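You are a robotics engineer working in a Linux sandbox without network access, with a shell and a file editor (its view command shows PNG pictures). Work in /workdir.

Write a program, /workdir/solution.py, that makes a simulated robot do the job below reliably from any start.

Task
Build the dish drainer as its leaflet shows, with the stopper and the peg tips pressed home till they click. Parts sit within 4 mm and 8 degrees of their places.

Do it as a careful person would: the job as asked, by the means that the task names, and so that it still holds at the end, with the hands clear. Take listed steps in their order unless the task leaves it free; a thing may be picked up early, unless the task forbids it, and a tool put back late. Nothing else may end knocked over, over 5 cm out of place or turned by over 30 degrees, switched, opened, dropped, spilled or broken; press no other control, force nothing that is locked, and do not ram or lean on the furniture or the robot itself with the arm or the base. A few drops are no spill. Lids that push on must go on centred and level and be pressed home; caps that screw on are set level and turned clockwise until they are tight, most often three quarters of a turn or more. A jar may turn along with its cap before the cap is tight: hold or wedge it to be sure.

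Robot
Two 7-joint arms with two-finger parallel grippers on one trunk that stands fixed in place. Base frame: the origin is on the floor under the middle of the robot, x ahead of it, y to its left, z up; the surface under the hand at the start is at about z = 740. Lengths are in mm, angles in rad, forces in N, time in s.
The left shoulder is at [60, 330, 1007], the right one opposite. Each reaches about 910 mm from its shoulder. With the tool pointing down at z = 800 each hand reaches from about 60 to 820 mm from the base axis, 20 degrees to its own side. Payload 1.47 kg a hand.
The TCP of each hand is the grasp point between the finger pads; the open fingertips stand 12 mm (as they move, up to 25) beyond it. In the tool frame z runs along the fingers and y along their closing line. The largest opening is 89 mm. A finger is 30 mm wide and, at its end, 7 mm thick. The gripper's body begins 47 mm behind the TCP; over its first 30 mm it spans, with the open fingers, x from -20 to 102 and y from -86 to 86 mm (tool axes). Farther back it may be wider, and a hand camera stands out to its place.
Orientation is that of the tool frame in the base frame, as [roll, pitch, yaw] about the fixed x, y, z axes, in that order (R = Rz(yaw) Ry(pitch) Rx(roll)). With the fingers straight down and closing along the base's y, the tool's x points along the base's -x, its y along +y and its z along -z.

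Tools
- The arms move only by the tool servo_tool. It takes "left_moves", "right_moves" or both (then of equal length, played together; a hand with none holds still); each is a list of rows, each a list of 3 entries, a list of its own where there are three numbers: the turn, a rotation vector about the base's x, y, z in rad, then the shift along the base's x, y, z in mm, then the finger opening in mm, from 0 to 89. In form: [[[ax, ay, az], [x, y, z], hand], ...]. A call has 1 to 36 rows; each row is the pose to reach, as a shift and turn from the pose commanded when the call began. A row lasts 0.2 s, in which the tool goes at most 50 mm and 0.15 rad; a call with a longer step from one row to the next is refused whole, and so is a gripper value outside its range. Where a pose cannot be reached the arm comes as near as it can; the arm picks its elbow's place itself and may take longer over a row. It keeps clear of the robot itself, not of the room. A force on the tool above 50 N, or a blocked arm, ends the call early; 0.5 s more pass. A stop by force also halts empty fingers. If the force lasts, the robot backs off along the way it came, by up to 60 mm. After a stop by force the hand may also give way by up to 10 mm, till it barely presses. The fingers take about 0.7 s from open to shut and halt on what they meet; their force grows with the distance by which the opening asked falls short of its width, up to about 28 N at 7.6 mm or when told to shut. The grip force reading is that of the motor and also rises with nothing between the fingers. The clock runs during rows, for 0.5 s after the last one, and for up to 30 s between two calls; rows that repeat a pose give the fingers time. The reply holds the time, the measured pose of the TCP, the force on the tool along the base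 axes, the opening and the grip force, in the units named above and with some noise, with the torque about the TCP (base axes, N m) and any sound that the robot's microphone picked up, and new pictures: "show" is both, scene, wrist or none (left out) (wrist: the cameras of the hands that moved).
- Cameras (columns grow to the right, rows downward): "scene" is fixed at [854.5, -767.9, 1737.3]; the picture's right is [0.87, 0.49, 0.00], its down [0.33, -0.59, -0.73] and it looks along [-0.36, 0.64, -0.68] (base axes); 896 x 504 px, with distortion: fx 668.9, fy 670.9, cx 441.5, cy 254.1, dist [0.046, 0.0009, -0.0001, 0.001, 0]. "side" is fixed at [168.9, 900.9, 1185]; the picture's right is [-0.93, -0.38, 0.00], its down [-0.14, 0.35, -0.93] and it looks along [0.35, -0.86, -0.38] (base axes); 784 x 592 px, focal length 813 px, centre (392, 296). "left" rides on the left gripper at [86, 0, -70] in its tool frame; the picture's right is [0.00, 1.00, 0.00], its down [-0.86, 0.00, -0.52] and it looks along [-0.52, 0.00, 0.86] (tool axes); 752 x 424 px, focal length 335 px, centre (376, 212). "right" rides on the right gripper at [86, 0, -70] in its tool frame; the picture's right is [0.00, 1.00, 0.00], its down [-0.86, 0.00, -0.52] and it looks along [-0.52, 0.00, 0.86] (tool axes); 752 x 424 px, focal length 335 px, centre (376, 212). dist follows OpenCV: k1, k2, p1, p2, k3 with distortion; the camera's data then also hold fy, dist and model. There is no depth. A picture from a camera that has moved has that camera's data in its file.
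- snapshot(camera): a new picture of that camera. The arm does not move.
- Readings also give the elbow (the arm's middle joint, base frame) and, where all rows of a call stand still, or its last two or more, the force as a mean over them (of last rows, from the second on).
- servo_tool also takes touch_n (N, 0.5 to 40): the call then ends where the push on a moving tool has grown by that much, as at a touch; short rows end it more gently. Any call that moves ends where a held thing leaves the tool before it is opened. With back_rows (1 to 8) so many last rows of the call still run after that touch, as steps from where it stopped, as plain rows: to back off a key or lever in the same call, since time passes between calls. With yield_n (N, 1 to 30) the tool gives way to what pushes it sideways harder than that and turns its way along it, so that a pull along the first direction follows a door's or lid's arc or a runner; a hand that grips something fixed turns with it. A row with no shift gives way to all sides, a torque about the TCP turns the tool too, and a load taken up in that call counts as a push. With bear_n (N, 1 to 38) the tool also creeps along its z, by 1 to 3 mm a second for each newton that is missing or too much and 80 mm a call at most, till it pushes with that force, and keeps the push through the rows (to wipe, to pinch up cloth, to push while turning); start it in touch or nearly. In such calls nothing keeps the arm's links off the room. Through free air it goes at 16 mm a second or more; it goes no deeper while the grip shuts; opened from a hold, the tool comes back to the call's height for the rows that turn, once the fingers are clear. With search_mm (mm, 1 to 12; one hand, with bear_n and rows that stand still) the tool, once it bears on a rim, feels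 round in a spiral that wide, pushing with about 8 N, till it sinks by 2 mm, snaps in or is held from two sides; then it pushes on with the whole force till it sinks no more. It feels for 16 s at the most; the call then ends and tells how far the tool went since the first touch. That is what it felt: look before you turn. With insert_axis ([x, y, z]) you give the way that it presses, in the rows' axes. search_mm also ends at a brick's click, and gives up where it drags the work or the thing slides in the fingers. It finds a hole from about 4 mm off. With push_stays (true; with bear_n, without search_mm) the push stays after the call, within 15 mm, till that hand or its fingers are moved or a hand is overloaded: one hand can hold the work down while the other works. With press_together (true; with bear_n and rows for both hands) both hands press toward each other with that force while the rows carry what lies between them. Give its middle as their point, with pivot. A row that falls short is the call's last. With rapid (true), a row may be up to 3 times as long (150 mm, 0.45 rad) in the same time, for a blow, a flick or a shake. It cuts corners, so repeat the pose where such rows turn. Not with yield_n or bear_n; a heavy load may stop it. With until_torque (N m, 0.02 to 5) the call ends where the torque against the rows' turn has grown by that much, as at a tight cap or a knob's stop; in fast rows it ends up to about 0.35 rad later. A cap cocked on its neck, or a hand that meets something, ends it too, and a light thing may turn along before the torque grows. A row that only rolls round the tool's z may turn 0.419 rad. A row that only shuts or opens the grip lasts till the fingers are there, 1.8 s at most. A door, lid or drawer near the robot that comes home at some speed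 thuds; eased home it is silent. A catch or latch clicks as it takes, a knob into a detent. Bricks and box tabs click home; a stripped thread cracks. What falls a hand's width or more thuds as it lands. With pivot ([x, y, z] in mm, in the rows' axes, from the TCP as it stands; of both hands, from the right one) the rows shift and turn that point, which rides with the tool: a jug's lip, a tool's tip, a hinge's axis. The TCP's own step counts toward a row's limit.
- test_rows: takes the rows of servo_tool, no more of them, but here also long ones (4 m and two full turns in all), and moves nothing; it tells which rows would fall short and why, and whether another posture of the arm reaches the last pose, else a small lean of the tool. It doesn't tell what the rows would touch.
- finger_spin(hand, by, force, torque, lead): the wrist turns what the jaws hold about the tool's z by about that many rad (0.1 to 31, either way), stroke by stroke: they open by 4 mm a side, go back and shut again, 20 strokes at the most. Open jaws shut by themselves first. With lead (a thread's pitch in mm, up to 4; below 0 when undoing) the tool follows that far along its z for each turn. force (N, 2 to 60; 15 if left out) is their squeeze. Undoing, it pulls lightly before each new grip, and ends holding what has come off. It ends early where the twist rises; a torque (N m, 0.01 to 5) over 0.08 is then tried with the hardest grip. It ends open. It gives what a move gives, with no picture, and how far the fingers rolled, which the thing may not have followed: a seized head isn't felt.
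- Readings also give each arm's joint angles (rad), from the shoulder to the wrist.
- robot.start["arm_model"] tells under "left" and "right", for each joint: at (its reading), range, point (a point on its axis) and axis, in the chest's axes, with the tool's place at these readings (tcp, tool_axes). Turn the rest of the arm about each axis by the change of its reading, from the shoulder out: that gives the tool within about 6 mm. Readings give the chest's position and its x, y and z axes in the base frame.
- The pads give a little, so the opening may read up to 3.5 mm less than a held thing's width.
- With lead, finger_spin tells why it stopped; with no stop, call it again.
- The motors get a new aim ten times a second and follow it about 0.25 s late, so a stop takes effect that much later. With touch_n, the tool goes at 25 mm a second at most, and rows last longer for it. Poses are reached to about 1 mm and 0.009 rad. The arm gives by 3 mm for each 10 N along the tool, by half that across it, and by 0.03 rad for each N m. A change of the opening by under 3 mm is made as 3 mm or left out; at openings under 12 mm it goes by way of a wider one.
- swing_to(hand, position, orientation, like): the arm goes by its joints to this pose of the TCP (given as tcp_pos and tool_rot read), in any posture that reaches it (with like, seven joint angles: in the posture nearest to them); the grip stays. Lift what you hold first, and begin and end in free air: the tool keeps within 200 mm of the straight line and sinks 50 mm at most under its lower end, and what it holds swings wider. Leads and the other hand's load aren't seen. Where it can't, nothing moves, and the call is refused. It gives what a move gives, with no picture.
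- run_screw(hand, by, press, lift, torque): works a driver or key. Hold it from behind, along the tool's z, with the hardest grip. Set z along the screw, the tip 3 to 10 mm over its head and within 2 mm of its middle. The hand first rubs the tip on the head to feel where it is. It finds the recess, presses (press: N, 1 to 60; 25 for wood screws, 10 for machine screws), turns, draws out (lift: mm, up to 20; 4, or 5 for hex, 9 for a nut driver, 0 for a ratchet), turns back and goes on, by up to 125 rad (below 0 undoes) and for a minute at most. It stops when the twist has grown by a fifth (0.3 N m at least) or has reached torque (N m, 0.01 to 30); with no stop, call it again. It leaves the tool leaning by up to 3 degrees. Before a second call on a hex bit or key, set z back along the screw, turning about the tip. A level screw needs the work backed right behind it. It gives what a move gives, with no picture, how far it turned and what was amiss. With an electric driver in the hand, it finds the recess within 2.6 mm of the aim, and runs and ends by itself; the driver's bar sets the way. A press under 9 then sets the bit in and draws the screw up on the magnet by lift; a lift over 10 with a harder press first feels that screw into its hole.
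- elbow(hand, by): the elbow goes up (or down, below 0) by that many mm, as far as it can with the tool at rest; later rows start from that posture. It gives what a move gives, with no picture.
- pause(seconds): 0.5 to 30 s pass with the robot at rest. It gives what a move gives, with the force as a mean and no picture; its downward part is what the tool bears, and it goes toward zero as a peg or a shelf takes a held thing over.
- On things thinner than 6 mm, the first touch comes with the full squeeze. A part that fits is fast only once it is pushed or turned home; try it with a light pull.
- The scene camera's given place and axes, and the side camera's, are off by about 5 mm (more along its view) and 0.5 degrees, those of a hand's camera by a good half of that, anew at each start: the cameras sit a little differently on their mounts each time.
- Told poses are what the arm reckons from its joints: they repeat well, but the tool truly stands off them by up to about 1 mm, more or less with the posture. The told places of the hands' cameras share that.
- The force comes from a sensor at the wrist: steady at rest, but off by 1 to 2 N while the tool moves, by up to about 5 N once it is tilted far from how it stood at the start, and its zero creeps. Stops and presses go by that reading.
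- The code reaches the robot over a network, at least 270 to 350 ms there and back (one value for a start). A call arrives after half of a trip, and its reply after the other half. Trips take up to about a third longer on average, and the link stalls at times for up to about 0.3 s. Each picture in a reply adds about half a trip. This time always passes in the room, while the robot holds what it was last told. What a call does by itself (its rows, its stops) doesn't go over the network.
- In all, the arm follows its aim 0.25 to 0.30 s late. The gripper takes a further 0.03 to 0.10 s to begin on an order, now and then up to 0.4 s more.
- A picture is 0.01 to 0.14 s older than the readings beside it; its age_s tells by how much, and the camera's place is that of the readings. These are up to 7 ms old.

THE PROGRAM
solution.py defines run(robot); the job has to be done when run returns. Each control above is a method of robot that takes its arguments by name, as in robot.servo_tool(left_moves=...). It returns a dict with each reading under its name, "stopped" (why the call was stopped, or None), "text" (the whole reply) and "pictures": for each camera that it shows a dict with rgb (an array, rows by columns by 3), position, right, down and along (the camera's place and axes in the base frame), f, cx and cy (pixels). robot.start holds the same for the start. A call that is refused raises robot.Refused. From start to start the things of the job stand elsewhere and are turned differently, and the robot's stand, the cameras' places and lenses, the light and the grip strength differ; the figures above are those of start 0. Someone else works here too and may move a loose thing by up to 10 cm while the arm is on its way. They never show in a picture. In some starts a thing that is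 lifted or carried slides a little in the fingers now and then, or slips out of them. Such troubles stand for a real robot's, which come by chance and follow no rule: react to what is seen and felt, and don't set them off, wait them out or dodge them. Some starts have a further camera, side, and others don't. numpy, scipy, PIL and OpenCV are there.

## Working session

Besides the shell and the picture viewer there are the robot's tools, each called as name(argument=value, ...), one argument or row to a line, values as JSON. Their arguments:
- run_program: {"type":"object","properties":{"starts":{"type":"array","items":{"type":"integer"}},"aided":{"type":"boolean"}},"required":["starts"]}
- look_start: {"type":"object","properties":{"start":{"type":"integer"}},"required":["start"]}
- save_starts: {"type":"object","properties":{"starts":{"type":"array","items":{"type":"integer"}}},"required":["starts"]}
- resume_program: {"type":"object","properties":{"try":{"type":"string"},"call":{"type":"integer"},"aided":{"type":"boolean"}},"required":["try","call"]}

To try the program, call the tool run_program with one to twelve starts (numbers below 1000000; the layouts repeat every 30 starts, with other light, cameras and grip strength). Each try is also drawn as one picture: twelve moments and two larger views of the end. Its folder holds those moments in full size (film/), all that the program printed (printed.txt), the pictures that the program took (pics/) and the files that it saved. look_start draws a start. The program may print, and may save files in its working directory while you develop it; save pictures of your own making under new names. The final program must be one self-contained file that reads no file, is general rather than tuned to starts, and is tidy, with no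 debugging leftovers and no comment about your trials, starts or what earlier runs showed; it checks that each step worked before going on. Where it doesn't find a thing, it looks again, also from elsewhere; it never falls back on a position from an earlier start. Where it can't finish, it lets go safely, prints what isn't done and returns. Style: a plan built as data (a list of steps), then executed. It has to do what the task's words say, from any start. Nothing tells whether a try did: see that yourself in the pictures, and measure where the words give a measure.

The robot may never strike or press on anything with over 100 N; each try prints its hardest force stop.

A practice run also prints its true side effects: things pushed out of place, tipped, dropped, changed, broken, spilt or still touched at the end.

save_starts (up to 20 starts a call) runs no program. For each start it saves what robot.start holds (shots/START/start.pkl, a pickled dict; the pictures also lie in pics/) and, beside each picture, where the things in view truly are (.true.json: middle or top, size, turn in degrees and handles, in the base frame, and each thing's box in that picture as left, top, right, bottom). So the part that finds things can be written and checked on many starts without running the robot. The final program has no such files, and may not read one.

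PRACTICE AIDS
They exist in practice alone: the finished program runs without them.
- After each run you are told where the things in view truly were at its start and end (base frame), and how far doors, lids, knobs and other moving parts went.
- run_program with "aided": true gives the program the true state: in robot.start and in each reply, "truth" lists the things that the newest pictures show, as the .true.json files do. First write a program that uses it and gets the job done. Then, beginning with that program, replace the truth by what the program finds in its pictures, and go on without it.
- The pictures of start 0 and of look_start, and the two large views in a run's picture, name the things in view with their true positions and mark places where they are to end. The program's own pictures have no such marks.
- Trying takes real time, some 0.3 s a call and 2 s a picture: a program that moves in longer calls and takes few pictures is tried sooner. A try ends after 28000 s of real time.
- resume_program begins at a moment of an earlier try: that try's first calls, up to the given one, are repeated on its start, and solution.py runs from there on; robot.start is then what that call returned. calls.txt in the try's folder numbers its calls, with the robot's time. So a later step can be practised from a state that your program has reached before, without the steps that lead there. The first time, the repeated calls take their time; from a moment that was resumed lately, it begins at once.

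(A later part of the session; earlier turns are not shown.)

run_program(
  starts=[101,102,103,104,105,106],
)

```text
start 101: the program ran to its end; ended at 1256 s after 622 calls; force stops 0; side effects: none; picture: runs/055_start101/film.png
truly, at the start (base frame, mm): bamboo rail middle [319.0, 340.0, 750.0], turned 89.0 degrees; bamboo rail middle [331.0, 1.0, 750.0], turned -83.0 degrees; plate hoop middle [454.0, 424.0, 794.0], turned -2.0 degrees; plate hoop middle [490.0, 422.0, 794.0], turned -2.0 degrees; plate hoop middle [526.0, 421.0, 794.0], turned -2.0 degrees; plate hoop middle [562.0, 419.0, 794.0], turned -2.0 degrees; plate hoop middle [598.0, 418.0, 794.0], turned -2.0 degrees; plate hoop middle [634.0, 416.0, 794.0], turned -2.0 degrees; glass peg middle [502.0, -225.0, 801.0], turned 90.0 degrees; glass peg middle [457.0, -225.0, 801.0], turned 90.0 degrees; glass peg middle [412.0, -225.0, 801.0], turned 90.0 degrees; cream cutlery holder middle [557.0, -130.0, 790.0], turned -80.0 degrees; divider middle [546.0, -225.0, 800.0], turned -90.0 degrees; divider middle [591.0, -225.0, 800.0], turned -90.0 degrees; peg tip middle [332.0, 173.0, 750.0], turned -98.0 degrees; peg tip middle [319.0, -147.0, 750.0], turned 150.0 degrees
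truly, at the end (base frame, mm): bamboo rail middle [552.0, 182.0, 755.0], turned 90.0 degrees; bamboo rail middle [452.0, 183.0, 755.0], turned -90.0 degrees; plate hoop middle [502.0, 255.0, 795.0], turned -90.0 degrees; plate hoop middle [502.0, 226.0, 795.0], turned -90.0 degrees; plate hoop middle [503.0, 197.0, 795.0], turned -90.0 degrees; plate hoop middle [502.0, 168.0, 795.0], turned -90.0 degrees; plate hoop middle [503.0, 139.0, 795.0], turned -91.0 degrees; plate hoop middle [502.0, 110.0, 795.0], turned -90.0 degrees; glass peg middle [430.0, 40.0, 802.0], turned 119.0 degrees; glass peg middle [502.0, 40.0, 802.0], turned 130.0 degrees; glass peg middle [574.0, 40.0, 802.0], turned 134.0 degrees; cream cutlery holder middle [544.0, -26.0, 795.0], turned -90.0 degrees; divider middle [562.0, -26.0, 805.0], turned -90.0 degrees; divider middle [527.0, -26.0, 805.0], turned -90.0 degrees; peg tip middle [502.0, 40.0, 858.0], turned -59.0 degrees; peg tip middle [574.0, 40.0, 858.0], turned -151.0 degrees
stopper in the drain
rail 1 on its pins
rail 2 on its pins
hoop 1 in the rails
hoop 2 in the rails
hoop 3 in the rails
hoop 4 in the rails
hoop 5 in the rails
hoop 6 in the rails
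cutlery holder in its seat
divider 1 in the holder
divider 2 in the holder
peg 1 in its socket
peg 2 in its socket
peg 3 in its socket
tip 1 on its peg
tip 2 on its peg
tip 3 on its peg
  Setback: the tip is not where it was.
tip 3 on its peg
The dish drainer is built.

start 102: the program ran to its end; ended at 1389 s after 696 calls; force stops 0; side effects: none; picture: runs/055_start102/film.png
truly, at the start (base frame, mm): bamboo rail middle [440.0, 261.0, 750.0], turned 89.0 degrees; bamboo rail middle [431.0, -29.0, 750.0], turned -90.0 degrees; plate hoop middle [546.0, 378.0, 794.0], turned -3.0 degrees; plate hoop middle [582.0, 376.0, 794.0], turned -3.0 degrees; plate hoop middle [618.0, 374.0, 794.0], turned -3.0 degrees; plate hoop middle [654.0, 372.0, 794.0], turned -3.0 degrees; plate hoop middle [690.0, 371.0, 794.0], turned -3.0 degrees; plate hoop middle [726.0, 369.0, 794.0], turned -3.0 degrees; glass peg middle [551.0, -279.0, 801.0], turned 101.0 degrees; glass peg middle [507.0, -287.0, 801.0], turned 101.0 degrees; glass peg middle [463.0, -296.0, 801.0], turned 101.0 degrees; cream cutlery holder middle [648.0, -165.0, 790.0], turned -94.0 degrees; divider middle [594.0, -270.0, 800.0], turned -79.0 degrees; divider middle [639.0, -262.0, 800.0], turned -79.0 degrees; peg tip middle [380.0, -5.0, 750.0], turned -144.0 degrees; peg tip middle [393.0, -313.0, 750.0], turned -97.0 degrees
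truly, at the end (base frame, mm): bamboo rail middle [552.0, 133.0, 755.0], turned 90.0 degrees; bamboo rail middle [652.0, 132.0, 755.0], turned -90.0 degrees; plate hoop middle [602.0, 205.0, 795.0], turned -90.0 degrees; plate hoop middle [602.0, 176.0, 795.0], turned -90.0 degrees; plate hoop middle [602.0, 147.0, 795.0], turned -90.0 degrees; plate hoop middle [602.0, 118.0, 795.0], turned -90.0 degrees; plate hoop middle [602.0, 89.0, 795.0], turned -90.0 degrees; plate hoop middle [603.0, 60.0, 795.0], turned -91.0 degrees; glass peg middle [530.0, -10.0, 802.0], turned 125.0 degrees; glass peg middle [602.0, -10.0, 802.0], turned 131.0 degrees; glass peg middle [674.0, -10.0, 802.0], turned 174.0 degrees; cream cutlery holder middle [645.0, -75.0, 795.0], turned -90.0 degrees; divider middle [663.0, -75.0, 805.0], turned -90.0 degrees; divider middle [627.0, -76.0, 805.0], turned 90.0 degrees; peg tip middle [602.0, -10.0, 858.0], turned 175.0 degrees; peg tip middle [530.0, -10.0, 858.0], turned -91.0 degrees
stopper in the drain
rail 1 on its pins
  Setback: the move was stopped in row 11 (left hand): the held thing left the tool; the commanded pose is now the measured one.
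rail 1 on its pins
rail 2 on its pins
hoop 1 in the rails
hoop 2 in the rails
hoop 3 in the rails
hoop 4 in the rails
hoop 5 in the rails
hoop 6 in the rails
cutlery holder in its seat
divider 1 in the holder
divider 2 in the holder
peg 1 in its socket
peg 2 in its socket
peg 3 in its socket
tip 1 on its peg
tip 2 on its peg
tip 3 on its peg
The dish drainer is built.

start 103: the program ran to its end; ended at 1076 s after 567 calls; force stops 0; side effects: none; picture: runs/055_start103/film.png
truly, at the start (base frame, mm): bamboo rail middle [245.0, 290.0, 750.0], turned -96.0 degrees; bamboo rail middle [259.0, -9.0, 750.0], turned -114.0 degrees; plate hoop middle [391.0, 392.0, 794.0], turned 1.0 degrees; plate hoop middle [427.0, 393.0, 794.0], turned 1.0 degrees; plate hoop middle [463.0, 393.0, 794.0], turned 1.0 degrees; plate hoop middle [499.0, 394.0, 794.0], turned 1.0 degrees; plate hoop middle [535.0, 394.0, 794.0], turned 1.0 degrees; plate hoop middle [571.0, 395.0, 794.0], turned 1.0 degrees; glass peg middle [454.0, -250.0, 801.0], turned 88.0 degrees; glass peg middle [409.0, -248.0, 801.0], turned 88.0 degrees; glass peg middle [364.0, -246.0, 801.0], turned 88.0 degrees; cream cutlery holder middle [498.0, -129.0, 790.0], turned -89.0 degrees; divider middle [497.0, -251.0, 800.0], turned -92.0 degrees; divider middle [542.0, -253.0, 800.0], turned -92.0 degrees; peg tip middle [258.0, -219.0, 750.0], turned -150.0 degrees; peg tip middle [233.0, -174.0, 750.0], turned 172.0 degrees
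truly, at the end (base frame, mm): bamboo rail middle [502.0, 182.0, 755.0], turned -90.0 degrees; bamboo rail middle [402.0, 182.0, 755.0], turned -90.0 degrees; plate hoop middle [452.0, 255.0, 795.0], turned -90.0 degrees; plate hoop middle [452.0, 225.0, 795.0], turned -90.0 degrees; plate hoop middle [451.0, 197.0, 795.0], turned -90.0 degrees; plate hoop middle [451.0, 167.0, 795.0], turned -90.0 degrees; plate hoop middle [452.0, 138.0, 795.0], turned -90.0 degrees; plate hoop middle [452.0, 110.0, 795.0], turned -90.0 degrees; glass peg middle [380.0, 40.0, 802.0], turned 116.0 degrees; glass peg middle [452.0, 40.0, 802.0], turned 135.0 degrees; glass peg middle [524.0, 40.0, 802.0], turned 146.0 degrees; cream cutlery holder middle [495.0, -26.0, 795.0], turned -90.0 degrees; divider middle [513.0, -26.0, 805.0], turned -90.0 degrees; divider middle [477.0, -26.0, 805.0], turned -90.0 degrees; peg tip middle [452.0, 40.0, 858.0], turned -75.0 degrees; peg tip middle [524.0, 40.0, 858.0], turned -118.0 degrees
stopper in the drain
rail 1 on its pins
rail 2 on its pins
hoop 1 in the rails
hoop 2 in the rails
hoop 3 in the rails
hoop 4 in the rails
hoop 5 in the rails
hoop 6 in the rails
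cutlery holder in its seat
divider 1 in the holder
divider 2 in the holder
peg 1 in its socket
peg 2 in its socket
peg 3 in its socket
tip 1 on its peg
tip 2 on its peg
tip 3 on its peg
The dish drainer is built.

start 104: the program ran to its end; ended at 1300 s after 649 calls; force stops 0; side effects: none; picture: runs/055_start104/film.png
truly, at the start (base frame, mm): bamboo rail middle [258.0, 177.0, 750.0], turned -100.0 degrees; bamboo rail middle [261.0, -70.0, 750.0], turned -115.0 degrees; plate hoop middle [372.0, 276.0, 794.0], turned 5.0 degrees; plate hoop middle [408.0, 279.0, 794.0], turned 5.0 degrees; plate hoop middle [444.0, 282.0, 794.0], turned 5.0 degrees; plate hoop middle [480.0, 285.0, 794.0], turned 5.0 degrees; plate hoop middle [516.0, 288.0, 794.0], turned 5.0 degrees; plate hoop middle [552.0, 291.0, 794.0], turned 5.0 degrees; glass peg middle [406.0, -346.0, 801.0], turned 81.0 degrees; glass peg middle [361.0, -339.0, 801.0], turned 81.0 degrees; glass peg middle [317.0, -332.0, 801.0], turned 81.0 degrees; cream cutlery holder middle [474.0, -238.0, 790.0], turned -103.0 degrees; divider middle [449.0, -352.0, 800.0], turned -99.0 degrees; divider middle [494.0, -359.0, 800.0], turned -99.0 degrees; peg tip middle [241.0, -279.0, 750.0], turned -138.0 degrees; peg tip middle [624.0, -191.0, 750.0], turned 58.0 degrees
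truly, at the end (base frame, mm): bamboo rail middle [502.0, 82.0, 755.0], turned -90.0 degrees; bamboo rail middle [402.0, 82.0, 755.0], turned -90.0 degrees; plate hoop middle [452.0, 154.0, 795.0], turned 90.0 degrees; plate hoop middle [452.0, 126.0, 795.0], turned 90.0 degrees; plate hoop middle [452.0, 97.0, 795.0], turned 90.0 degrees; plate hoop middle [452.0, 67.0, 795.0], turned 90.0 degrees; plate hoop middle [452.0, 39.0, 795.0], turned 90.0 degrees; plate hoop middle [453.0, 10.0, 795.0], turned 90.0 degrees; glass peg middle [380.0, -60.0, 802.0], turned 140.0 degrees; glass peg middle [451.0, -60.0, 802.0], turned 150.0 degrees; glass peg middle [524.0, -60.0, 802.0], turned 167.0 degrees; cream cutlery holder middle [495.0, -125.0, 795.0], turned -90.0 degrees; divider middle [513.0, -126.0, 805.0], turned -90.0 degrees; divider middle [477.0, -126.0, 805.0], turned -90.0 degrees; peg tip middle [524.0, -60.0, 858.0], turned -61.0 degrees; peg tip middle [451.0, -60.0, 858.0], turned 43.0 degrees
stopper in the drain
  Setback: the stopper is not where it was.
stopper in the drain
rail 1 on its pins
rail 2 on its pins
hoop 1 in the rails
hoop 2 in the rails
hoop 3 in the rails
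hoop 4 in the rails
hoop 5 in the rails
hoop 6 in the rails
cutlery holder in its seat
divider 1 in the holder
divider 2 in the holder
peg 1 in its socket
peg 2 in its socket
peg 3 in its socket
tip 1 on its peg
tip 2 on its peg
tip 3 on its peg
The dish drainer is built.

start 105: the program ran to its end; ended at 1525 s after 730 calls; force stops 0; side effects: none; picture: runs/055_start105/film.png
truly, at the start (base frame, mm): bamboo rail middle [358.0, 212.0, 750.0], turned 97.0 degrees; bamboo rail middle [396.0, -132.0, 750.0], turned -87.0 degrees; plate hoop middle [444.0, 230.0, 794.0], turned 4.0 degrees; plate hoop middle [480.0, 233.0, 794.0], turned 4.0 degrees; plate hoop middle [516.0, 236.0, 794.0], turned 4.0 degrees; plate hoop middle [552.0, 238.0, 794.0], turned 4.0 degrees; plate hoop middle [588.0, 241.0, 794.0], turned 4.0 degrees; plate hoop middle [623.0, 244.0, 794.0], turned 4.0 degrees; glass peg middle [552.0, -375.0, 801.0], turned 90.0 degrees; glass peg middle [507.0, -375.0, 801.0], turned 90.0 degrees; glass peg middle [462.0, -375.0, 801.0], turned 90.0 degrees; cream cutlery holder middle [756.0, -309.0, 790.0], turned 163.0 degrees; divider middle [596.0, -375.0, 800.0], turned -90.0 degrees; divider middle [641.0, -375.0, 800.0], turned -90.0 degrees; peg tip middle [402.0, -352.0, 750.0], turned -150.0 degrees; peg tip middle [426.0, -269.0, 750.0], turned 121.0 degrees
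truly, at the end (base frame, mm): bamboo rail middle [602.0, 32.0, 755.0], turned 90.0 degrees; bamboo rail middle [502.0, 33.0, 755.0], turned -90.0 degrees; plate hoop middle [552.0, 105.0, 795.0], turned 90.0 degrees; plate hoop middle [552.0, 76.0, 795.0], turned 90.0 degrees; plate hoop middle [552.0, 47.0, 795.0], turned 90.0 degrees; plate hoop middle [552.0, 19.0, 795.0], turned 90.0 degrees; plate hoop middle [552.0, -11.0, 795.0], turned 90.0 degrees; plate hoop middle [552.0, -39.0, 795.0], turned 90.0 degrees; glass peg middle [480.0, -109.0, 802.0], turned 121.0 degrees; glass peg middle [552.0, -110.0, 802.0], turned 150.0 degrees; glass peg middle [624.0, -110.0, 802.0], turned 150.0 degrees; cream cutlery holder middle [595.0, -175.0, 795.0], turned 90.0 degrees; divider middle [613.0, -176.0, 805.0], turned 90.0 degrees; divider middle [577.0, -176.0, 805.0], turned 90.0 degrees; peg tip middle [552.0, -110.0, 858.0], turned -149.0 degrees; peg tip middle [480.0, -109.0, 858.0], turned 107.0 degrees
stopper in the drain
rail 1 on its pins
  Setback: the move was stopped in row 5 (left hand): the held thing left the tool; the commanded pose is now the measured one.
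rail 1 on its pins
  Setback: the move was stopped in row 1 (left hand): the held thing left the tool; the commanded pose is now the measured one.
rail 2 on its pins
hoop 1 in the rails
hoop 2 in the rails
hoop 3 in the rails
hoop 4 in the rails
hoop 5 in the rails
hoop 6 in the rails
cutlery holder in its seat
divider 1 in the holder
divider 2 in the holder
peg 1 in its socket
peg 2 in its socket
peg 3 in its socket
tip 1 on its peg
tip 2 on its peg
tip 3 on its peg
The dish drainer is built.

start 106: the program ran to its end; ended at 1138 s after 583 calls; force stops 0; side effects: none; picture: runs/055_start106/film.png
truly, at the start (base frame, mm): bamboo rail middle [321.0, 315.0, 750.0], turned -114.0 degrees; bamboo rail middle [336.0, -15.0, 750.0], turned 89.0 degrees; plate hoop middle [448.0, 388.0, 794.0], turned 6.0 degrees; plate hoop middle [484.0, 392.0, 794.0], turned 6.0 degrees; plate hoop middle [519.0, 396.0, 794.0], turned 6.0 degrees; plate hoop middle [555.0, 399.0, 794.0], turned 6.0 degrees; plate hoop middle [591.0, 403.0, 794.0], turned 6.0 degrees; plate hoop middle [627.0, 407.0, 794.0], turned 6.0 degrees; glass peg middle [523.0, -239.0, 801.0], turned 105.0 degrees; glass peg middle [480.0, -250.0, 801.0], turned 105.0 degrees; glass peg middle [436.0, -262.0, 801.0], turned 105.0 degrees; cream cutlery holder middle [493.0, -121.0, 790.0], turned -81.0 degrees; divider middle [566.0, -228.0, 800.0], turned -75.0 degrees; divider middle [609.0, -217.0, 800.0], turned -75.0 degrees; peg tip middle [290.0, -132.0, 750.0], turned -166.0 degrees; peg tip middle [315.0, 143.0, 750.0], turned 68.0 degrees
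truly, at the end (base frame, mm): bamboo rail middle [552.0, 183.0, 755.0], turned -90.0 degrees; bamboo rail middle [452.0, 183.0, 755.0], turned 90.0 degrees; plate hoop middle [502.0, 255.0, 795.0], turned -90.0 degrees; plate hoop middle [502.0, 226.0, 795.0], turned -90.0 degrees; plate hoop middle [502.0, 197.0, 795.0], turned -90.0 degrees; plate hoop middle [502.0, 168.0, 795.0], turned -90.0 degrees; plate hoop middle [502.0, 139.0, 795.0], turned -90.0 degrees; plate hoop middle [502.0, 110.0, 795.0], turned -90.0 degrees; glass peg middle [430.0, 40.0, 802.0], turned 131.0 degrees; glass peg middle [502.0, 40.0, 802.0], turned 147.0 degrees; glass peg middle [574.0, 40.0, 802.0], turned 148.0 degrees; cream cutlery holder middle [545.0, -26.0, 795.0], turned -90.0 degrees; divider middle [563.0, -26.0, 805.0], turned 90.0 degrees; divider middle [527.0, -26.0, 805.0], turned 90.0 degrees; peg tip middle [574.0, 40.0, 858.0], turned -109.0 degrees; peg tip middle [502.0, 40.0, 858.0], turned 3.0 degrees
stopper in the drain
rail 1 on its pins
rail 2 on its pins
hoop 1 in the rails
hoop 2 in the rails
hoop 3 in the rails
hoop 4 in the rails
hoop 5 in the rails
hoop 6 in the rails
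cutlery holder in its seat
divider 1 in the holder
divider 2 in the holder
peg 1 in its socket
peg 2 in its socket
peg 3 in its socket
tip 1 on its peg
tip 2 on its peg
tip 3 on its peg
The dish drainer is built.
```

```bash
cd /workdir && cat > endm.py <<'EOF'
import sys,glob,cv2,numpy as np
tiles=[]
for d in sorted(glob.glob('runs/%s_*'%sys.argv[1]), key=lambda d:int(d.split('start')[1])):
    p=sorted(glob.glob(d+'/pics/*.png'), key=lambda f:int(f.split('/')[-1].split('_')[0]))
    row=[]
    for f in (p[-4],p[-2]):
        im=cv2.resize(cv2.imread(f)[:,96:656],(400,303),interpolation=cv2.INTER_AREA)
        cv2.putText(im,d.split('_')[1],(4,18),0,0.6,(0,255,255),2); row.append(im)
    tiles.append(np.hstack(row))
if len(tiles)%2: tiles.append(tiles[0]*0)
cv2.imwrite('view/end.png',np.vstack([np.hstack(tiles[k:k+2]) for k in range(0,len(tiles),2)]))
EOF
python3 endm.py 055
```

```text
(no output)
```

View /workdir/view/end.png

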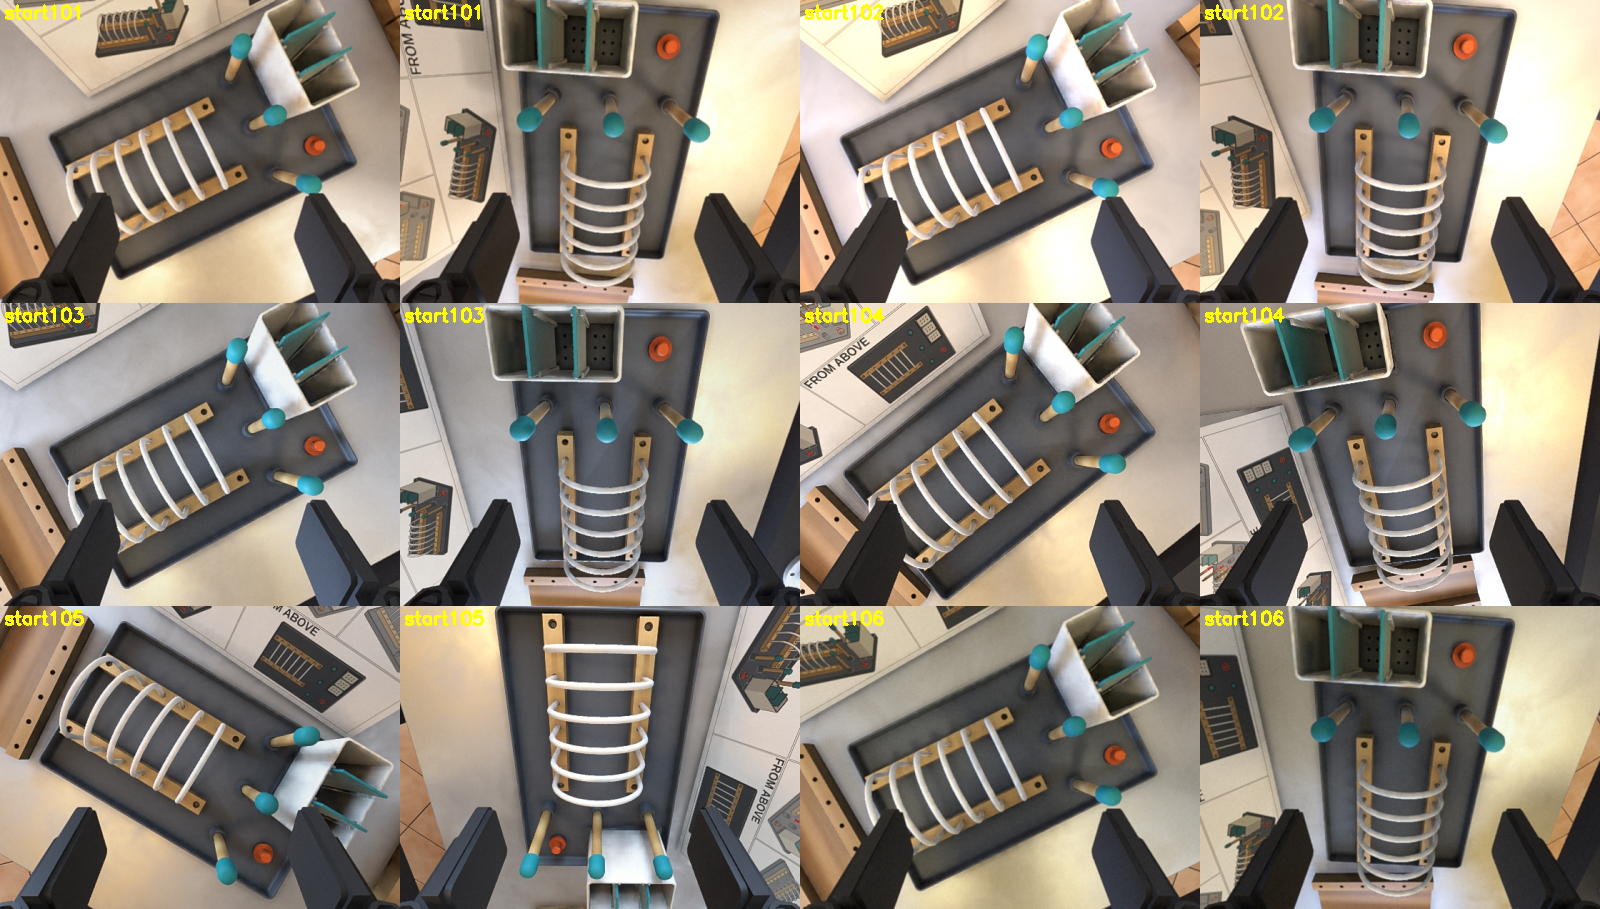

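run_program(
  starts=[107,108,109,110,111,112],
)

```text
start 107: the program crashed; ended at 1647 s after 738 calls; force stops 0; side effects: dry hoop0 is still touched; picture: runs/056_start107/film.png
truly, at the start (base frame, mm): bamboo rail middle [350.0, 217.0, 750.0], turned -76.0 degrees; bamboo rail middle [400.0, -33.0, 750.0], turned -81.0 degrees; plate hoop middle [429.0, 353.0, 794.0], turned -2.0 degrees; plate hoop middle [465.0, 352.0, 794.0], turned -2.0 degrees; plate hoop middle [501.0, 351.0, 794.0], turned -2.0 degrees; plate hoop middle [537.0, 350.0, 794.0], turned -2.0 degrees; plate hoop middle [573.0, 349.0, 794.0], turned -2.0 degrees; plate hoop middle [609.0, 348.0, 794.0], turned -2.0 degrees; glass peg middle [555.0, -303.0, 801.0], turned 93.0 degrees; glass peg middle [510.0, -306.0, 801.0], turned 93.0 degrees; glass peg middle [465.0, -308.0, 801.0], turned 93.0 degrees; cream cutlery holder middle [761.0, -225.0, 790.0], turned 3.0 degrees; divider middle [599.0, -301.0, 800.0], turned -87.0 degrees; divider middle [643.0, -299.0, 800.0], turned -87.0 degrees; peg tip middle [334.0, 35.0, 750.0], turned -6.0 degrees; peg tip middle [405.0, -188.0, 750.0], turned -163.0 degrees
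truly, at the end (base frame, mm): bamboo rail middle [602.0, 133.0, 755.0], turned -90.0 degrees; bamboo rail middle [502.0, 133.0, 755.0], turned -90.0 degrees; plate hoop middle [168.0, -87.0, 71.0], turned -61.0 degrees; plate hoop middle [552.0, 206.0, 795.0], turned -90.0 degrees; plate hoop middle [551.0, 177.0, 795.0], turned -90.0 degrees; plate hoop middle [552.0, 147.0, 795.0], turned -90.0 degrees; plate hoop middle [552.0, 118.0, 795.0], turned -90.0 degrees; plate hoop middle [551.0, 90.0, 795.0], turned -90.0 degrees; glass peg middle [555.0, -303.0, 801.0], turned 93.0 degrees; glass peg middle [510.0, -306.0, 801.0], turned 93.0 degrees; glass peg middle [465.0, -308.0, 801.0], turned 93.0 degrees; cream cutlery holder middle [761.0, -225.0, 790.0], turned 3.0 degrees; divider middle [599.0, -301.0, 800.0], turned -87.0 degrees; divider middle [643.0, -299.0, 800.0], turned -87.0 degrees; peg tip middle [334.0, 35.0, 750.0], turned -6.0 degrees; peg tip middle [405.0, -188.0, 750.0], turned -163.0 degrees
stopper in the drain
rail 1 on its pins
  Setback: the move was stopped in row 7 (left hand): the held thing left the tool; the commanded pose is now the measured one.
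rail 1 on its pins
rail 2 on its pins
hoop 1 in the rails
  Setback: the move was stopped in row 10 (left hand): the held thing left the tool; the commanded pose is now the measured one.
  Setback: the hoop is nowhere to be seen.
hoop 1 in the rails
hoop 2 in the rails
hoop 3 in the rails
hoop 4 in the rails
hoop 5 in the rails
hoop 6 in the rails
  Setback: there is no hoop that can be taken.
Traceback (most recent call last):
  File "solution.py", line 2277, in run
    if not job.carry_out(step):
           ~~~~~~~~~~~~~^^^^^^
  File "solution.py", line 1974, in carry_out
    if not self.search(thing) and not handling:
           ~~~~~~~~~~~^^^^^^^
  File "solution.py", line 1899, in search
    best = max(best, self.inspect(thing.kind, hunch.T), key=Fit.merit)
                     ~~~~~~~~~~~~^^^^^^^^^^^^^^^^^^^^^
  File "solution.py", line 1867, in inspect
    room, thing = self.room, Thing(kind, T)
                             ~~~~~^^^^^^^^^
  File "solution.py", line 545, in __init__
    self.T = T
    ^^^^^^
  File "solution.py", line 553, in T
    self.local = twist(untwist(inverse(self.host.T) @ T if self.host else T))
                       ~~~~~~~^^^^^^^^^^^^^^^^^^^^^^^^^^^^^^^^^^^^^^^^^^^^^^
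  File "solution.py", line 70, in untwist
    return np.r_[T[:3, 3], rotvec(T)]
                           ~~~~~~^^^
  File "solution.py", line 61, in rotvec
    return Rotation.from_matrix(T[:3, :3]).as_rotvec()
           ~~~~~~~~~~~~~~~~~~~~^^^^^^^^^^^
  File "scipy/spatial/transform/_rotation.pyx", line 1143, in scipy.spatial.transform._rotation.Rotation.from_matrix
ValueError: Non-positive determinant (left-handed or null coordinate frame) in rotation matrix 0: [[ 0.          0.         -0.38445547]
 [ 0.          0.          0.720854  ]
 [ 0.          0.          0.5766832 ]].

start 108: the program ran to its end; ended at 1286 s after 642 calls; force stops 0; side effects: none; picture: runs/056_start108/film.png
truly, at the start (base frame, mm): bamboo rail middle [415.0, 198.0, 750.0], turned -102.0 degrees; bamboo rail middle [444.0, -105.0, 750.0], turned -100.0 degrees; plate hoop middle [541.0, 320.0, 794.0], turned -9.0 degrees; plate hoop middle [577.0, 314.0, 794.0], turned -9.0 degrees; plate hoop middle [612.0, 308.0, 794.0], turned -9.0 degrees; plate hoop middle [648.0, 302.0, 794.0], turned -9.0 degrees; plate hoop middle [683.0, 296.0, 794.0], turned -9.0 degrees; plate hoop middle [719.0, 290.0, 794.0], turned -9.0 degrees; glass peg middle [602.0, -325.0, 801.0], turned 90.0 degrees; glass peg middle [557.0, -325.0, 801.0], turned 90.0 degrees; glass peg middle [512.0, -325.0, 801.0], turned 90.0 degrees; cream cutlery holder middle [606.0, -224.0, 790.0], turned -107.0 degrees; divider middle [646.0, -325.0, 800.0], turned -90.0 degrees; divider middle [691.0, -325.0, 800.0], turned -90.0 degrees; peg tip middle [513.0, -253.0, 750.0], turned -2.0 degrees; peg tip middle [495.0, -426.0, 750.0], turned -102.0 degrees
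truly, at the end (base frame, mm): bamboo rail middle [652.0, 83.0, 755.0], turned -90.0 degrees; bamboo rail middle [552.0, 83.0, 755.0], turned -90.0 degrees; plate hoop middle [601.0, 155.0, 795.0], turned -90.0 degrees; plate hoop middle [602.0, 127.0, 795.0], turned -90.0 degrees; plate hoop middle [602.0, 97.0, 795.0], turned -90.0 degrees; plate hoop middle [603.0, 68.0, 795.0], turned -91.0 degrees; plate hoop middle [602.0, 40.0, 795.0], turned -90.0 degrees; plate hoop middle [602.0, 11.0, 795.0], turned -90.0 degrees; glass peg middle [530.0, -60.0, 802.0], turned 119.0 degrees; glass peg middle [602.0, -60.0, 802.0], turned 152.0 degrees; glass peg middle [674.0, -59.0, 802.0], turned 166.0 degrees; cream cutlery holder middle [645.0, -126.0, 795.0], turned -90.0 degrees; divider middle [663.0, -126.0, 805.0], turned -90.0 degrees; divider middle [627.0, -125.0, 805.0], turned -90.0 degrees; peg tip middle [602.0, -60.0, 858.0], turned 0.0 degrees; peg tip middle [674.0, -59.0, 858.0], turned -89.0 degrees
stopper in the drain
rail 1 on its pins
  Setback: the fingers met something.
rail 1 on its pins
rail 2 on its pins
hoop 1 in the rails
hoop 2 in the rails
hoop 3 in the rails
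hoop 4 in the rails
hoop 5 in the rails
hoop 6 in the rails
cutlery holder in its seat
divider 1 in the holder
divider 2 in the holder
peg 1 in its socket
peg 2 in its socket
peg 3 in its socket
tip 1 on its peg
tip 2 on its peg
tip 3 on its peg
The dish drainer is built.

start 109: the program ran to its end; ended at 2293 s after 1005 calls; force stops 0; side effects: none; picture: runs/056_start109/film.png
truly, at the start (base frame, mm): bamboo rail middle [326.0, 375.0, 750.0], turned 100.0 degrees; bamboo rail middle [322.0, 61.0, 750.0], turned -91.0 degrees; plate hoop middle [419.0, 399.0, 794.0], turned 3.0 degrees; plate hoop middle [455.0, 401.0, 794.0], turned 3.0 degrees; plate hoop middle [491.0, 403.0, 794.0], turned 3.0 degrees; plate hoop middle [526.0, 406.0, 794.0], turned 3.0 degrees; plate hoop middle [562.0, 408.0, 794.0], turned 3.0 degrees; plate hoop middle [598.0, 410.0, 794.0], turned 3.0 degrees; glass peg middle [378.0, -228.0, 801.0], turned 89.0 degrees; glass peg middle [333.0, -227.0, 801.0], turned 89.0 degrees; glass peg middle [288.0, -226.0, 801.0], turned 89.0 degrees; cream cutlery holder middle [519.0, -130.0, 790.0], turned -95.0 degrees; divider middle [422.0, -228.0, 800.0], turned -91.0 degrees; divider middle [467.0, -229.0, 800.0], turned -91.0 degrees; peg tip middle [282.0, 110.0, 750.0], turned -111.0 degrees; peg tip middle [277.0, 164.0, 750.0], turned 61.0 degrees
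truly, at the end (base frame, mm): bamboo rail middle [452.0, 183.0, 755.0], turned 90.0 degrees; bamboo rail middle [552.0, 182.0, 755.0], turned -90.0 degrees; plate hoop middle [502.0, 255.0, 795.0], turned -90.0 degrees; plate hoop middle [503.0, 226.0, 795.0], turned -90.0 degrees; plate hoop middle [502.0, 197.0, 795.0], turned -90.0 degrees; plate hoop middle [502.0, 168.0, 795.0], turned -90.0 degrees; plate hoop middle [502.0, 139.0, 795.0], turned -90.0 degrees; plate hoop middle [502.0, 109.0, 795.0], turned -91.0 degrees; glass peg middle [430.0, 40.0, 802.0], turned 120.0 degrees; glass peg middle [502.0, 40.0, 802.0], turned 154.0 degrees; glass peg middle [574.0, 40.0, 802.0], turned 55.0 degrees; cream cutlery holder middle [545.0, -25.0, 795.0], turned -90.0 degrees; divider middle [563.0, -26.0, 805.0], turned -90.0 degrees; divider middle [527.0, -25.0, 805.0], turned -90.0 degrees; peg tip middle [574.0, 40.0, 858.0], turned -175.0 degrees; peg tip middle [541.0, 35.0, 754.0], turned -32.0 degrees
stopper in the drain
rail 1 on its pins
rail 2 on its pins
hoop 1 in the rails
hoop 2 in the rails
hoop 3 in the rails
hoop 4 in the rails
hoop 5 in the rails
hoop 6 in the rails
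cutlery holder in its seat
divider 1 in the holder
divider 2 in the holder
peg 1 in its socket
peg 2 in its socket
peg 3 in its socket
tip 1 on its peg
  Setback: the tip has left the fingers.
tip 1 on its peg
tip 2 on its peg
tip 3 on its peg
  Setback: there is no tip that can be taken.
tip 3 on its peg
  Setback: there is no tip that can be taken.
tip 3 on its peg
  Setback: there is no tip that can be taken.
tip 3 on its peg
  Setback: there is no tip that can be taken.
tip 3 on its peg
  Setback: there is no tip that can be taken.
tip 3 on its peg
  Setback: there is no tip that can be taken.
Not done: tip 3 on its peg.

start 110: the program ran to its end; ended at 1162 s after 592 calls; force stops 0; side effects: none; picture: runs/056_start110/film.png
truly, at the start (base frame, mm): bamboo rail middle [426.0, 233.0, 750.0], turned 111.0 degrees; bamboo rail middle [437.0, -18.0, 750.0], turned 94.0 degrees; plate hoop middle [555.0, 331.0, 794.0], turned 6.0 degrees; plate hoop middle [591.0, 335.0, 794.0], turned 6.0 degrees; plate hoop middle [626.0, 338.0, 794.0], turned 6.0 degrees; plate hoop middle [662.0, 342.0, 794.0], turned 6.0 degrees; plate hoop middle [698.0, 346.0, 794.0], turned 6.0 degrees; plate hoop middle [734.0, 349.0, 794.0], turned 6.0 degrees; glass peg middle [566.0, -280.0, 801.0], turned 94.0 degrees; glass peg middle [521.0, -283.0, 801.0], turned 94.0 degrees; glass peg middle [476.0, -286.0, 801.0], turned 94.0 degrees; cream cutlery holder middle [536.0, -187.0, 790.0], turned 89.0 degrees; divider middle [609.0, -277.0, 800.0], turned -86.0 degrees; divider middle [654.0, -274.0, 800.0], turned -86.0 degrees; peg tip middle [397.0, -348.0, 750.0], turned -43.0 degrees; peg tip middle [442.0, -363.0, 750.0], turned -49.0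 degrees
truly, at the end (base frame, mm): bamboo rail middle [652.0, 132.0, 755.0], turned 90.0 degrees; bamboo rail middle [552.0, 132.0, 755.0], turned 90.0 degrees; plate hoop middle [603.0, 205.0, 795.0], turned 90.0 degrees; plate hoop middle [602.0, 175.0, 795.0], turned 90.0 degrees; plate hoop middle [603.0, 147.0, 795.0], turned 90.0 degrees; plate hoop middle [602.0, 118.0, 795.0], turned 90.0 degrees; plate hoop middle [602.0, 88.0, 795.0], turned 90.0 degrees; plate hoop middle [602.0, 60.0, 795.0], turned -90.0 degrees; glass peg middle [530.0, -10.0, 802.0], turned 123.0 degrees; glass peg middle [602.0, -10.0, 802.0], turned 148.0 degrees; glass peg middle [674.0, -10.0, 802.0], turned 163.0 degrees; cream cutlery holder middle [645.0, -75.0, 795.0], turned 90.0 degrees; divider middle [662.0, -76.0, 805.0], turned -90.0 degrees; divider middle [627.0, -76.0, 805.0], turned -90.0 degrees; peg tip middle [674.0, -10.0, 858.0], turned 60.0 degrees; peg tip middle [602.0, -10.0, 858.0], turned -51.0 degrees
stopper in the drain
rail 1 on its pins
rail 2 on its pins
hoop 1 in the rails
hoop 2 in the rails
hoop 3 in the rails
hoop 4 in the rails
hoop 5 in the rails
hoop 6 in the rails
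cutlery holder in its seat
divider 1 in the holder
divider 2 in the holder
peg 1 in its socket
peg 2 in its socket
peg 3 in its socket
tip 1 on its peg
tip 2 on its peg
tip 3 on its peg
The dish drainer is built.

start 111: the program ran to its end; ended at 1149 s after 600 calls; force stops 0; side effects: none; picture: runs/056_start111/film.png
truly, at the start (base frame, mm): bamboo rail middle [333.0, 276.0, 750.0], turned 72.0 degrees; bamboo rail middle [337.0, -166.0, 750.0], turned -93.0 degrees; plate hoop middle [449.0, 279.0, 794.0], turned 6.0 degrees; plate hoop middle [485.0, 283.0, 794.0], turned 6.0 degrees; plate hoop middle [521.0, 286.0, 794.0], turned 6.0 degrees; plate hoop middle [556.0, 290.0, 794.0], turned 6.0 degrees; plate hoop middle [592.0, 294.0, 794.0], turned 6.0 degrees; plate hoop middle [628.0, 298.0, 794.0], turned 6.0 degrees; glass peg middle [492.0, -329.0, 801.0], turned 84.0 degrees; glass peg middle [447.0, -324.0, 801.0], turned 84.0 degrees; glass peg middle [402.0, -320.0, 801.0], turned 84.0 degrees; cream cutlery holder middle [547.0, -230.0, 790.0], turned -90.0 degrees; divider middle [536.0, -333.0, 800.0], turned -96.0 degrees; divider middle [580.0, -337.0, 800.0], turned -96.0 degrees; peg tip middle [442.0, -206.0, 750.0], turned 100.0 degrees; peg tip middle [288.0, -160.0, 750.0], turned -46.0 degrees
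truly, at the end (base frame, mm): bamboo rail middle [552.0, 83.0, 755.0], turned 90.0 degrees; bamboo rail middle [452.0, 83.0, 755.0], turned -90.0 degrees; plate hoop middle [503.0, 155.0, 795.0], turned 91.0 degrees; plate hoop middle [501.0, 126.0, 795.0], turned 90.0 degrees; plate hoop middle [501.0, 97.0, 795.0], turned 90.0 degrees; plate hoop middle [502.0, 68.0, 795.0], turned 90.0 degrees; plate hoop middle [502.0, 39.0, 795.0], turned 90.0 degrees; plate hoop middle [502.0, 11.0, 795.0], turned 90.0 degrees; glass peg middle [430.0, -60.0, 802.0], turned 119.0 degrees; glass peg middle [502.0, -60.0, 802.0], turned 148.0 degrees; glass peg middle [574.0, -60.0, 802.0], turned 149.0 degrees; cream cutlery holder middle [545.0, -126.0, 795.0], turned -90.0 degrees; divider middle [563.0, -125.0, 805.0], turned -90.0 degrees; divider middle [527.0, -126.0, 805.0], turned -90.0 degrees; peg tip middle [502.0, -60.0, 858.0], turned 97.0 degrees; peg tip middle [574.0, -60.0, 858.0], turned 13.0 degrees
stopper in the drain
rail 1 on its pins
rail 2 on its pins
hoop 1 in the rails
hoop 2 in the rails
hoop 3 in the rails
hoop 4 in the rails
hoop 5 in the rails
hoop 6 in the rails
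cutlery holder in its seat
divider 1 in the holder
divider 2 in the holder
peg 1 in its socket
peg 2 in its socket
peg 3 in its socket
tip 1 on its peg
tip 2 on its peg
tip 3 on its peg
The dish drainer is built.

start 112: the program ran to its end; ended at 1254 s after 655 calls; force stops 0; side effects: none; picture: runs/056_start112/film.png
truly, at the start (base frame, mm): bamboo rail middle [389.0, 219.0, 750.0], turned -94.0 degrees; bamboo rail middle [453.0, 14.0, 750.0], turned -94.0 degrees; plate hoop middle [463.0, 381.0, 794.0], turned -2.0 degrees; plate hoop middle [499.0, 380.0, 794.0], turned -2.0 degrees; plate hoop middle [535.0, 379.0, 794.0], turned -2.0 degrees; plate hoop middle [571.0, 377.0, 794.0], turned -2.0 degrees; plate hoop middle [607.0, 376.0, 794.0], turned -2.0 degrees; plate hoop middle [643.0, 375.0, 794.0], turned -2.0 degrees; glass peg middle [602.0, -225.0, 801.0], turned 90.0 degrees; glass peg middle [557.0, -225.0, 801.0], turned 90.0 degrees; glass peg middle [512.0, -225.0, 801.0], turned 90.0 degrees; cream cutlery holder middle [587.0, -141.0, 790.0], turned -93.0 degrees; divider middle [646.0, -225.0, 800.0], turned -90.0 degrees; divider middle [691.0, -225.0, 800.0], turned -90.0 degrees; peg tip middle [398.0, -117.0, 750.0], turned -130.0 degrees; peg tip middle [586.0, -286.0, 750.0], turned -84.0 degrees
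truly, at the end (base frame, mm): bamboo rail middle [652.0, 183.0, 755.0], turned -90.0 degrees; bamboo rail middle [552.0, 182.0, 755.0], turned -90.0 degrees; plate hoop middle [601.0, 255.0, 795.0], turned -90.0 degrees; plate hoop middle [602.0, 226.0, 795.0], turned -90.0 degrees; plate hoop middle [602.0, 197.0, 795.0], turned -90.0 degrees; plate hoop middle [603.0, 168.0, 795.0], turned -90.0 degrees; plate hoop middle [603.0, 139.0, 795.0], turned -90.0 degrees; plate hoop middle [602.0, 110.0, 795.0], turned -90.0 degrees; glass peg middle [530.0, 40.0, 802.0], turned 118.0 degrees; glass peg middle [602.0, 40.0, 802.0], turned 139.0 degrees; glass peg middle [674.0, 40.0, 802.0], turned 153.0 degrees; cream cutlery holder middle [645.0, -25.0, 795.0], turned -90.0 degrees; divider middle [663.0, -26.0, 805.0], turned -90.0 degrees; divider middle [627.0, -25.0, 805.0], turned -90.0 degrees; peg tip middle [602.0, 40.0, 858.0], turned -155.0 degrees; peg tip middle [530.0, 40.0, 858.0], turned -178.0 degrees
stopper in the drain
rail 1 on its pins
  Setback: the move was stopped in row 8 (left hand): the held thing left the tool; the commanded pose is now the measured one.
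rail 1 on its pins
rail 2 on its pins
hoop 1 in the rails
hoop 2 in the rails
hoop 3 in the rails
hoop 4 in the rails
hoop 5 in the rails
hoop 6 in the rails
cutlery holder in its seat
divider 1 in the holder
divider 2 in the holder
peg 1 in its socket
peg 2 in its socket
peg 3 in its socket
tip 1 on its peg
tip 2 on its peg
tip 3 on its peg
The dish drainer is built.
```

```bash
cd /workdir && md5sum solution.py && grep -n 'def wires' -A 48 src/30_vision.py; grep -n '^class Fit' -A 38 src/30_vision.py; grep -n '^def fit' -A 62 src/30_vision.py
```

```text
64288f88e7025908fcd73b331e79c37d  solution.py
299:    def wires(self, wire, known):
300-        """The likeliest poses of a bent white wire that may lie any way, best first, outside the known boxes."""
301-        zs, size, volume = TABLE_Z + self.cell * np.arange(1, 56), (len(self.ys), len(self.xs)), []
302-        for z in zs:
303-            seen = [(cv2.resize(np.float32(seen), size) > 0.99, self.laid(view.ridges, homography))
304-                    for view, homography, seen in self.plane(z)]
305-            volume.append(sum(a * b for a, b in seen) / np.maximum(sum(a for a, _ in seen), 3))
306-        volume, origin = np.dstack(volume), np.array([self.xs[0], self.ys[0], zs[0]])
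307-        peaks = np.argwhere((volume > 0.3) & (volume >= ndimage.maximum_filter(volume, 3)))
308-        points = origin + self.cell * peaks[np.argsort(-volume[tuple(peaks.T)])]
309-        points = points[np.min([box.distance(points) for box in known], axis=0) > 1.5][:400]
310-        if len(points) < 3:
311-            return []
312-        found = np.random.default_rng(0).choice(points, (400000, 3))
313-        found = found[((sides(found) > 30) & (sides(found) < 120)).all(axis=1)][:8000]
314-        model = np.array(list(product(wire, repeat=3)))
315-        match = model[KDTree(sides(model)).query(sides(found), 4)[1].ravel()]
316-        found = found.repeat(4, axis=0)
317-        rotations = triads(found) @ triads(match).transpose(0, 2, 1)
318-        places = found.mean(axis=1) - (rotations @ match.mean(axis=1)[..., None])[..., 0]
319-        traces = wire @ rotations.transpose(0, 2, 1) + places[:, None]
320-        cells, feet = ((traces - origin) / self.cell).T, traces[:, [0, -1]].mean(axis=1)
321-        scores = ndimage.map_coordinates(ndimage.maximum_filter(volume, 2) ** 2, cells, order=1).mean(axis=0)
322-        poses = []
323-        while len(poses) < 8 and scores.max(initial=0) > 0.03:
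324-            best = scores.argmax()
325-            poses.append(pose(places[best], rotations[best]))
326-            scores[np.linalg.norm(feet - feet[best], axis=1) < 10] = 0
327-        return poses
328-
329-    def laid(self, image, homography):
330-        return cv2.warpPerspective(image, homography, (len(self.ys), len(self.xs)),
331-                                   flags=cv2.INTER_LINEAR | cv2.WARP_INVERSE_MAP, borderMode=cv2.BORDER_REPLICATE)
332-
333-    def search(self, kind, rest=np.eye(4), yaws=None):
334-        """Yields the likeliest poses of a thing that rests on the table like that, with their scores, best first."""
335-        above = Camera(shift(z=600) @ FINGERS_DOWN, 600.0, (0, 0))
336-        layers = {}
337-        for edge in kind.edges:
338-            X, normals = above.trace(edge, rest, step=2.0)
339-            if edge.sunk or not len(X):
340-                continue
341-            colour, sign = edge.looks[0]
342-            for (x, y, z), (u, v) in zip(X, normals):
343-                darker = sign * (u - 1j * v)
344-                mark = (x + 1j * y + 1.2 * darker, -darker / math.sqrt(len(X)))
345-                layers.setdefault((colour, TABLE_Z + 10 * round(z / 10)), []).append(mark)
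346-        layers = {key: np.array(marks).T for key, marks in layers.items()}
347-        weight = sum(np.abs(marks[1]).sum() for marks in layers.values())
171:class Fit:
172-    """support is the share of the model's edges that the pictures bear out, ends that of the crosswise ones."""
173-    T: np.ndarray
174-    support: float = 0.0
175-    ends: float = 0.0
176-    count: int = 0
177-
178-    def merit(self):
179-        return self.support * self.count / (self.count + 20)
180-
181-    def gain(self):
182-        """A measure that favours the pose which explains the most."""
183-        return self.count * (self.support - 0.35)
184-
185-    def proves(self, kind, leniency=1.0):
186-        return self.count >= 10 and self.support * leniency >= kind.proof
187-
188-    def is_sure(self):
189-        return self.count >= 20 and self.support >= 0.58
190-
191-    def disproves(self, kind, leniency=1.0):
192-        return self.count >= 20 and self.support * leniency < kind.proof
193-
194-
195-def motion_slopes(slopes, points, frame):
196-    """How pixels change with a twist of the points in a frame: n x 2 x 6."""
197-    g = slopes @ frame[:3, :3]
198-    return np.concatenate([g, np.cross(apply(inverse(frame), points)[:, None], g)], axis=-1)
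199-
200-
201-def rough_twist(kind, T, views, sigma, frame, hiding):
202-    """The twist, among many drawn within sigma, that lays the model best on the pictures' edges."""
203-    sets = []
204-    for view in views:
205-        for looks, X, normals, trust in view.samples(kind, T, hiding):
206-            few = slice(None, None, 1 + len(X) // 150)
207-            X, normals = X[few], normals[few]
208-            sets.append((view, looks, view.project(X)[0], motion_slopes(view.slopes(X), X, frame), normals, trust[few]))
209-    best, random = np.zeros(6), np.random.default_rng(0)
225:def fit(kind, T, views, sigma, frame=None, hiding=(), hands=()):
226-    """Refine a pose on the pictures' edges; sigma is the doubt about it, as a twist in frame.
227-
228-    The hands that are given are calibrated along with it.
229-    """
230-    frame, hiding = T if frame is None else frame, list(hiding)
231-    doubt = np.maximum(np.r_[sigma, 0.3, np.tile(ARM_DOUBT, len(hands))], 1e-5)
232-    x = np.zeros(len(doubt))
233-    if not hands:
234-        x[:6] = rough_twist(kind, T, views, doubt[:6], frame, hiding)
235-    for reach in (12.0, 9.0, 6.0, 4.0, 3.0, 2.0, 2.0) if hands else (4.0, 3.0, 2.0, 2.0):
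236-        now, rows = frame @ twist(x[:6]) @ inverse(frame) @ T, []
237-        for view in views:
238-            for looks, X, normals, trust in view.samples(kind, now, hiding):
239-                offset, clear = view.nearest_edges(looks, X, normals, reach)
240-                slopes = normals[:, None] @ view.slopes(X)
241-                J = [motion_slopes(slopes, X, frame @ twist(x[:6]))[:, 0], np.ones((len(X), 1))]
242-                J += [-motion_slopes(slopes, X, view.T)[:, 0] @ view.sway * (hand is view.hand) for hand in hands]
243-                rows.append((np.hstack(J), offset - x[6], clear, trust, normals[:, 1] ** 4))
244-        if not rows:
245-            return Fit(T)
246-        J, miss, clear, trust, across = (np.concatenate(r) for r in zip(*rows))
247-        change = np.zeros(len(x))
248-        for scale in np.linspace(reach, max(reach / 4, 0.6), 5):
249-            weight = trust * clear / (1 + ((miss - J @ change) / scale) ** 2) ** 2 / PIXEL_ERROR ** 2
250-            change = np.linalg.solve(J.T @ (J * weight[:, None]) + np.diag(doubt ** -2),
251-                                     J.T @ (weight * miss) - x / doubt ** 2)
252-        x += change
253-        for hand, errors in zip(hands, x[7:].reshape(-1, len(ARM_DOUBT))):
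254-            hand.errors = errors.copy()
255-            for view in views:
256-                view.place()
257-    borne = trust * clear * np.exp(-((miss - J @ change) / 1.5) ** 2)
258-    return Fit(frame @ twist(x[:6]) @ inverse(frame) @ T, borne.sum() / trust.sum(),
259-               borne @ across / (trust @ across + 1e-9), len(miss))
260-
261-
262-class Survey:
263-    """Pictures laid onto level planes over a part of the table, to search them for things."""
264-
265-    def __init__(self, views, low, high, cell=2.5):
266-        self.views, self.cell = views, cell
267-        self.xs, self.ys = np.arange(low[0], high[0], cell), np.arange(low[1], high[1], cell)
268-        self.shape = tuple(fft.next_fast_len(len(a) + int(230 / cell)) for a in (self.xs, self.ys))
269-        self.planes, self.spectra = {}, {}
270-
271-    def plane(self, z):
272-        """For each view, the homography from cells at height z to pixels, and the cells that it sees."""
273-        if z not in self.planes:
274-            X = np.stack(np.broadcast_arrays(self.xs[::3, None], self.ys[::3], z), -1)
275-            cells = np.array([[0, self.cell, self.xs[0]], [self.cell, 0, self.ys[0]], [0, 0, z], [0, 0, 1]])
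276-            self.planes[z] = []
277-            for view in self.views:
278-                lens = np.array([[view.f, 0, view.centre[0] - 0.5], [0, view.f, view.centre[1] - 0.5], [0, 0, 1]])
279-                self.planes[z].append((view, lens @ inverse(view.T)[:3] @ cells, view.sees(X)))
280-        return self.planes[z]
281-
282-    def spectrum(self, colour, z):
283-        """The spectrum of the edge directions at height z, as complex numbers."""
284-        if (colour, z) not in self.spectra:
285-            total, count, size = 0, 0, (len(self.ys), len(self.xs))
286-            for view, homography, seen in self.plane(z):
287-                image, least = view.channel(colour)
```

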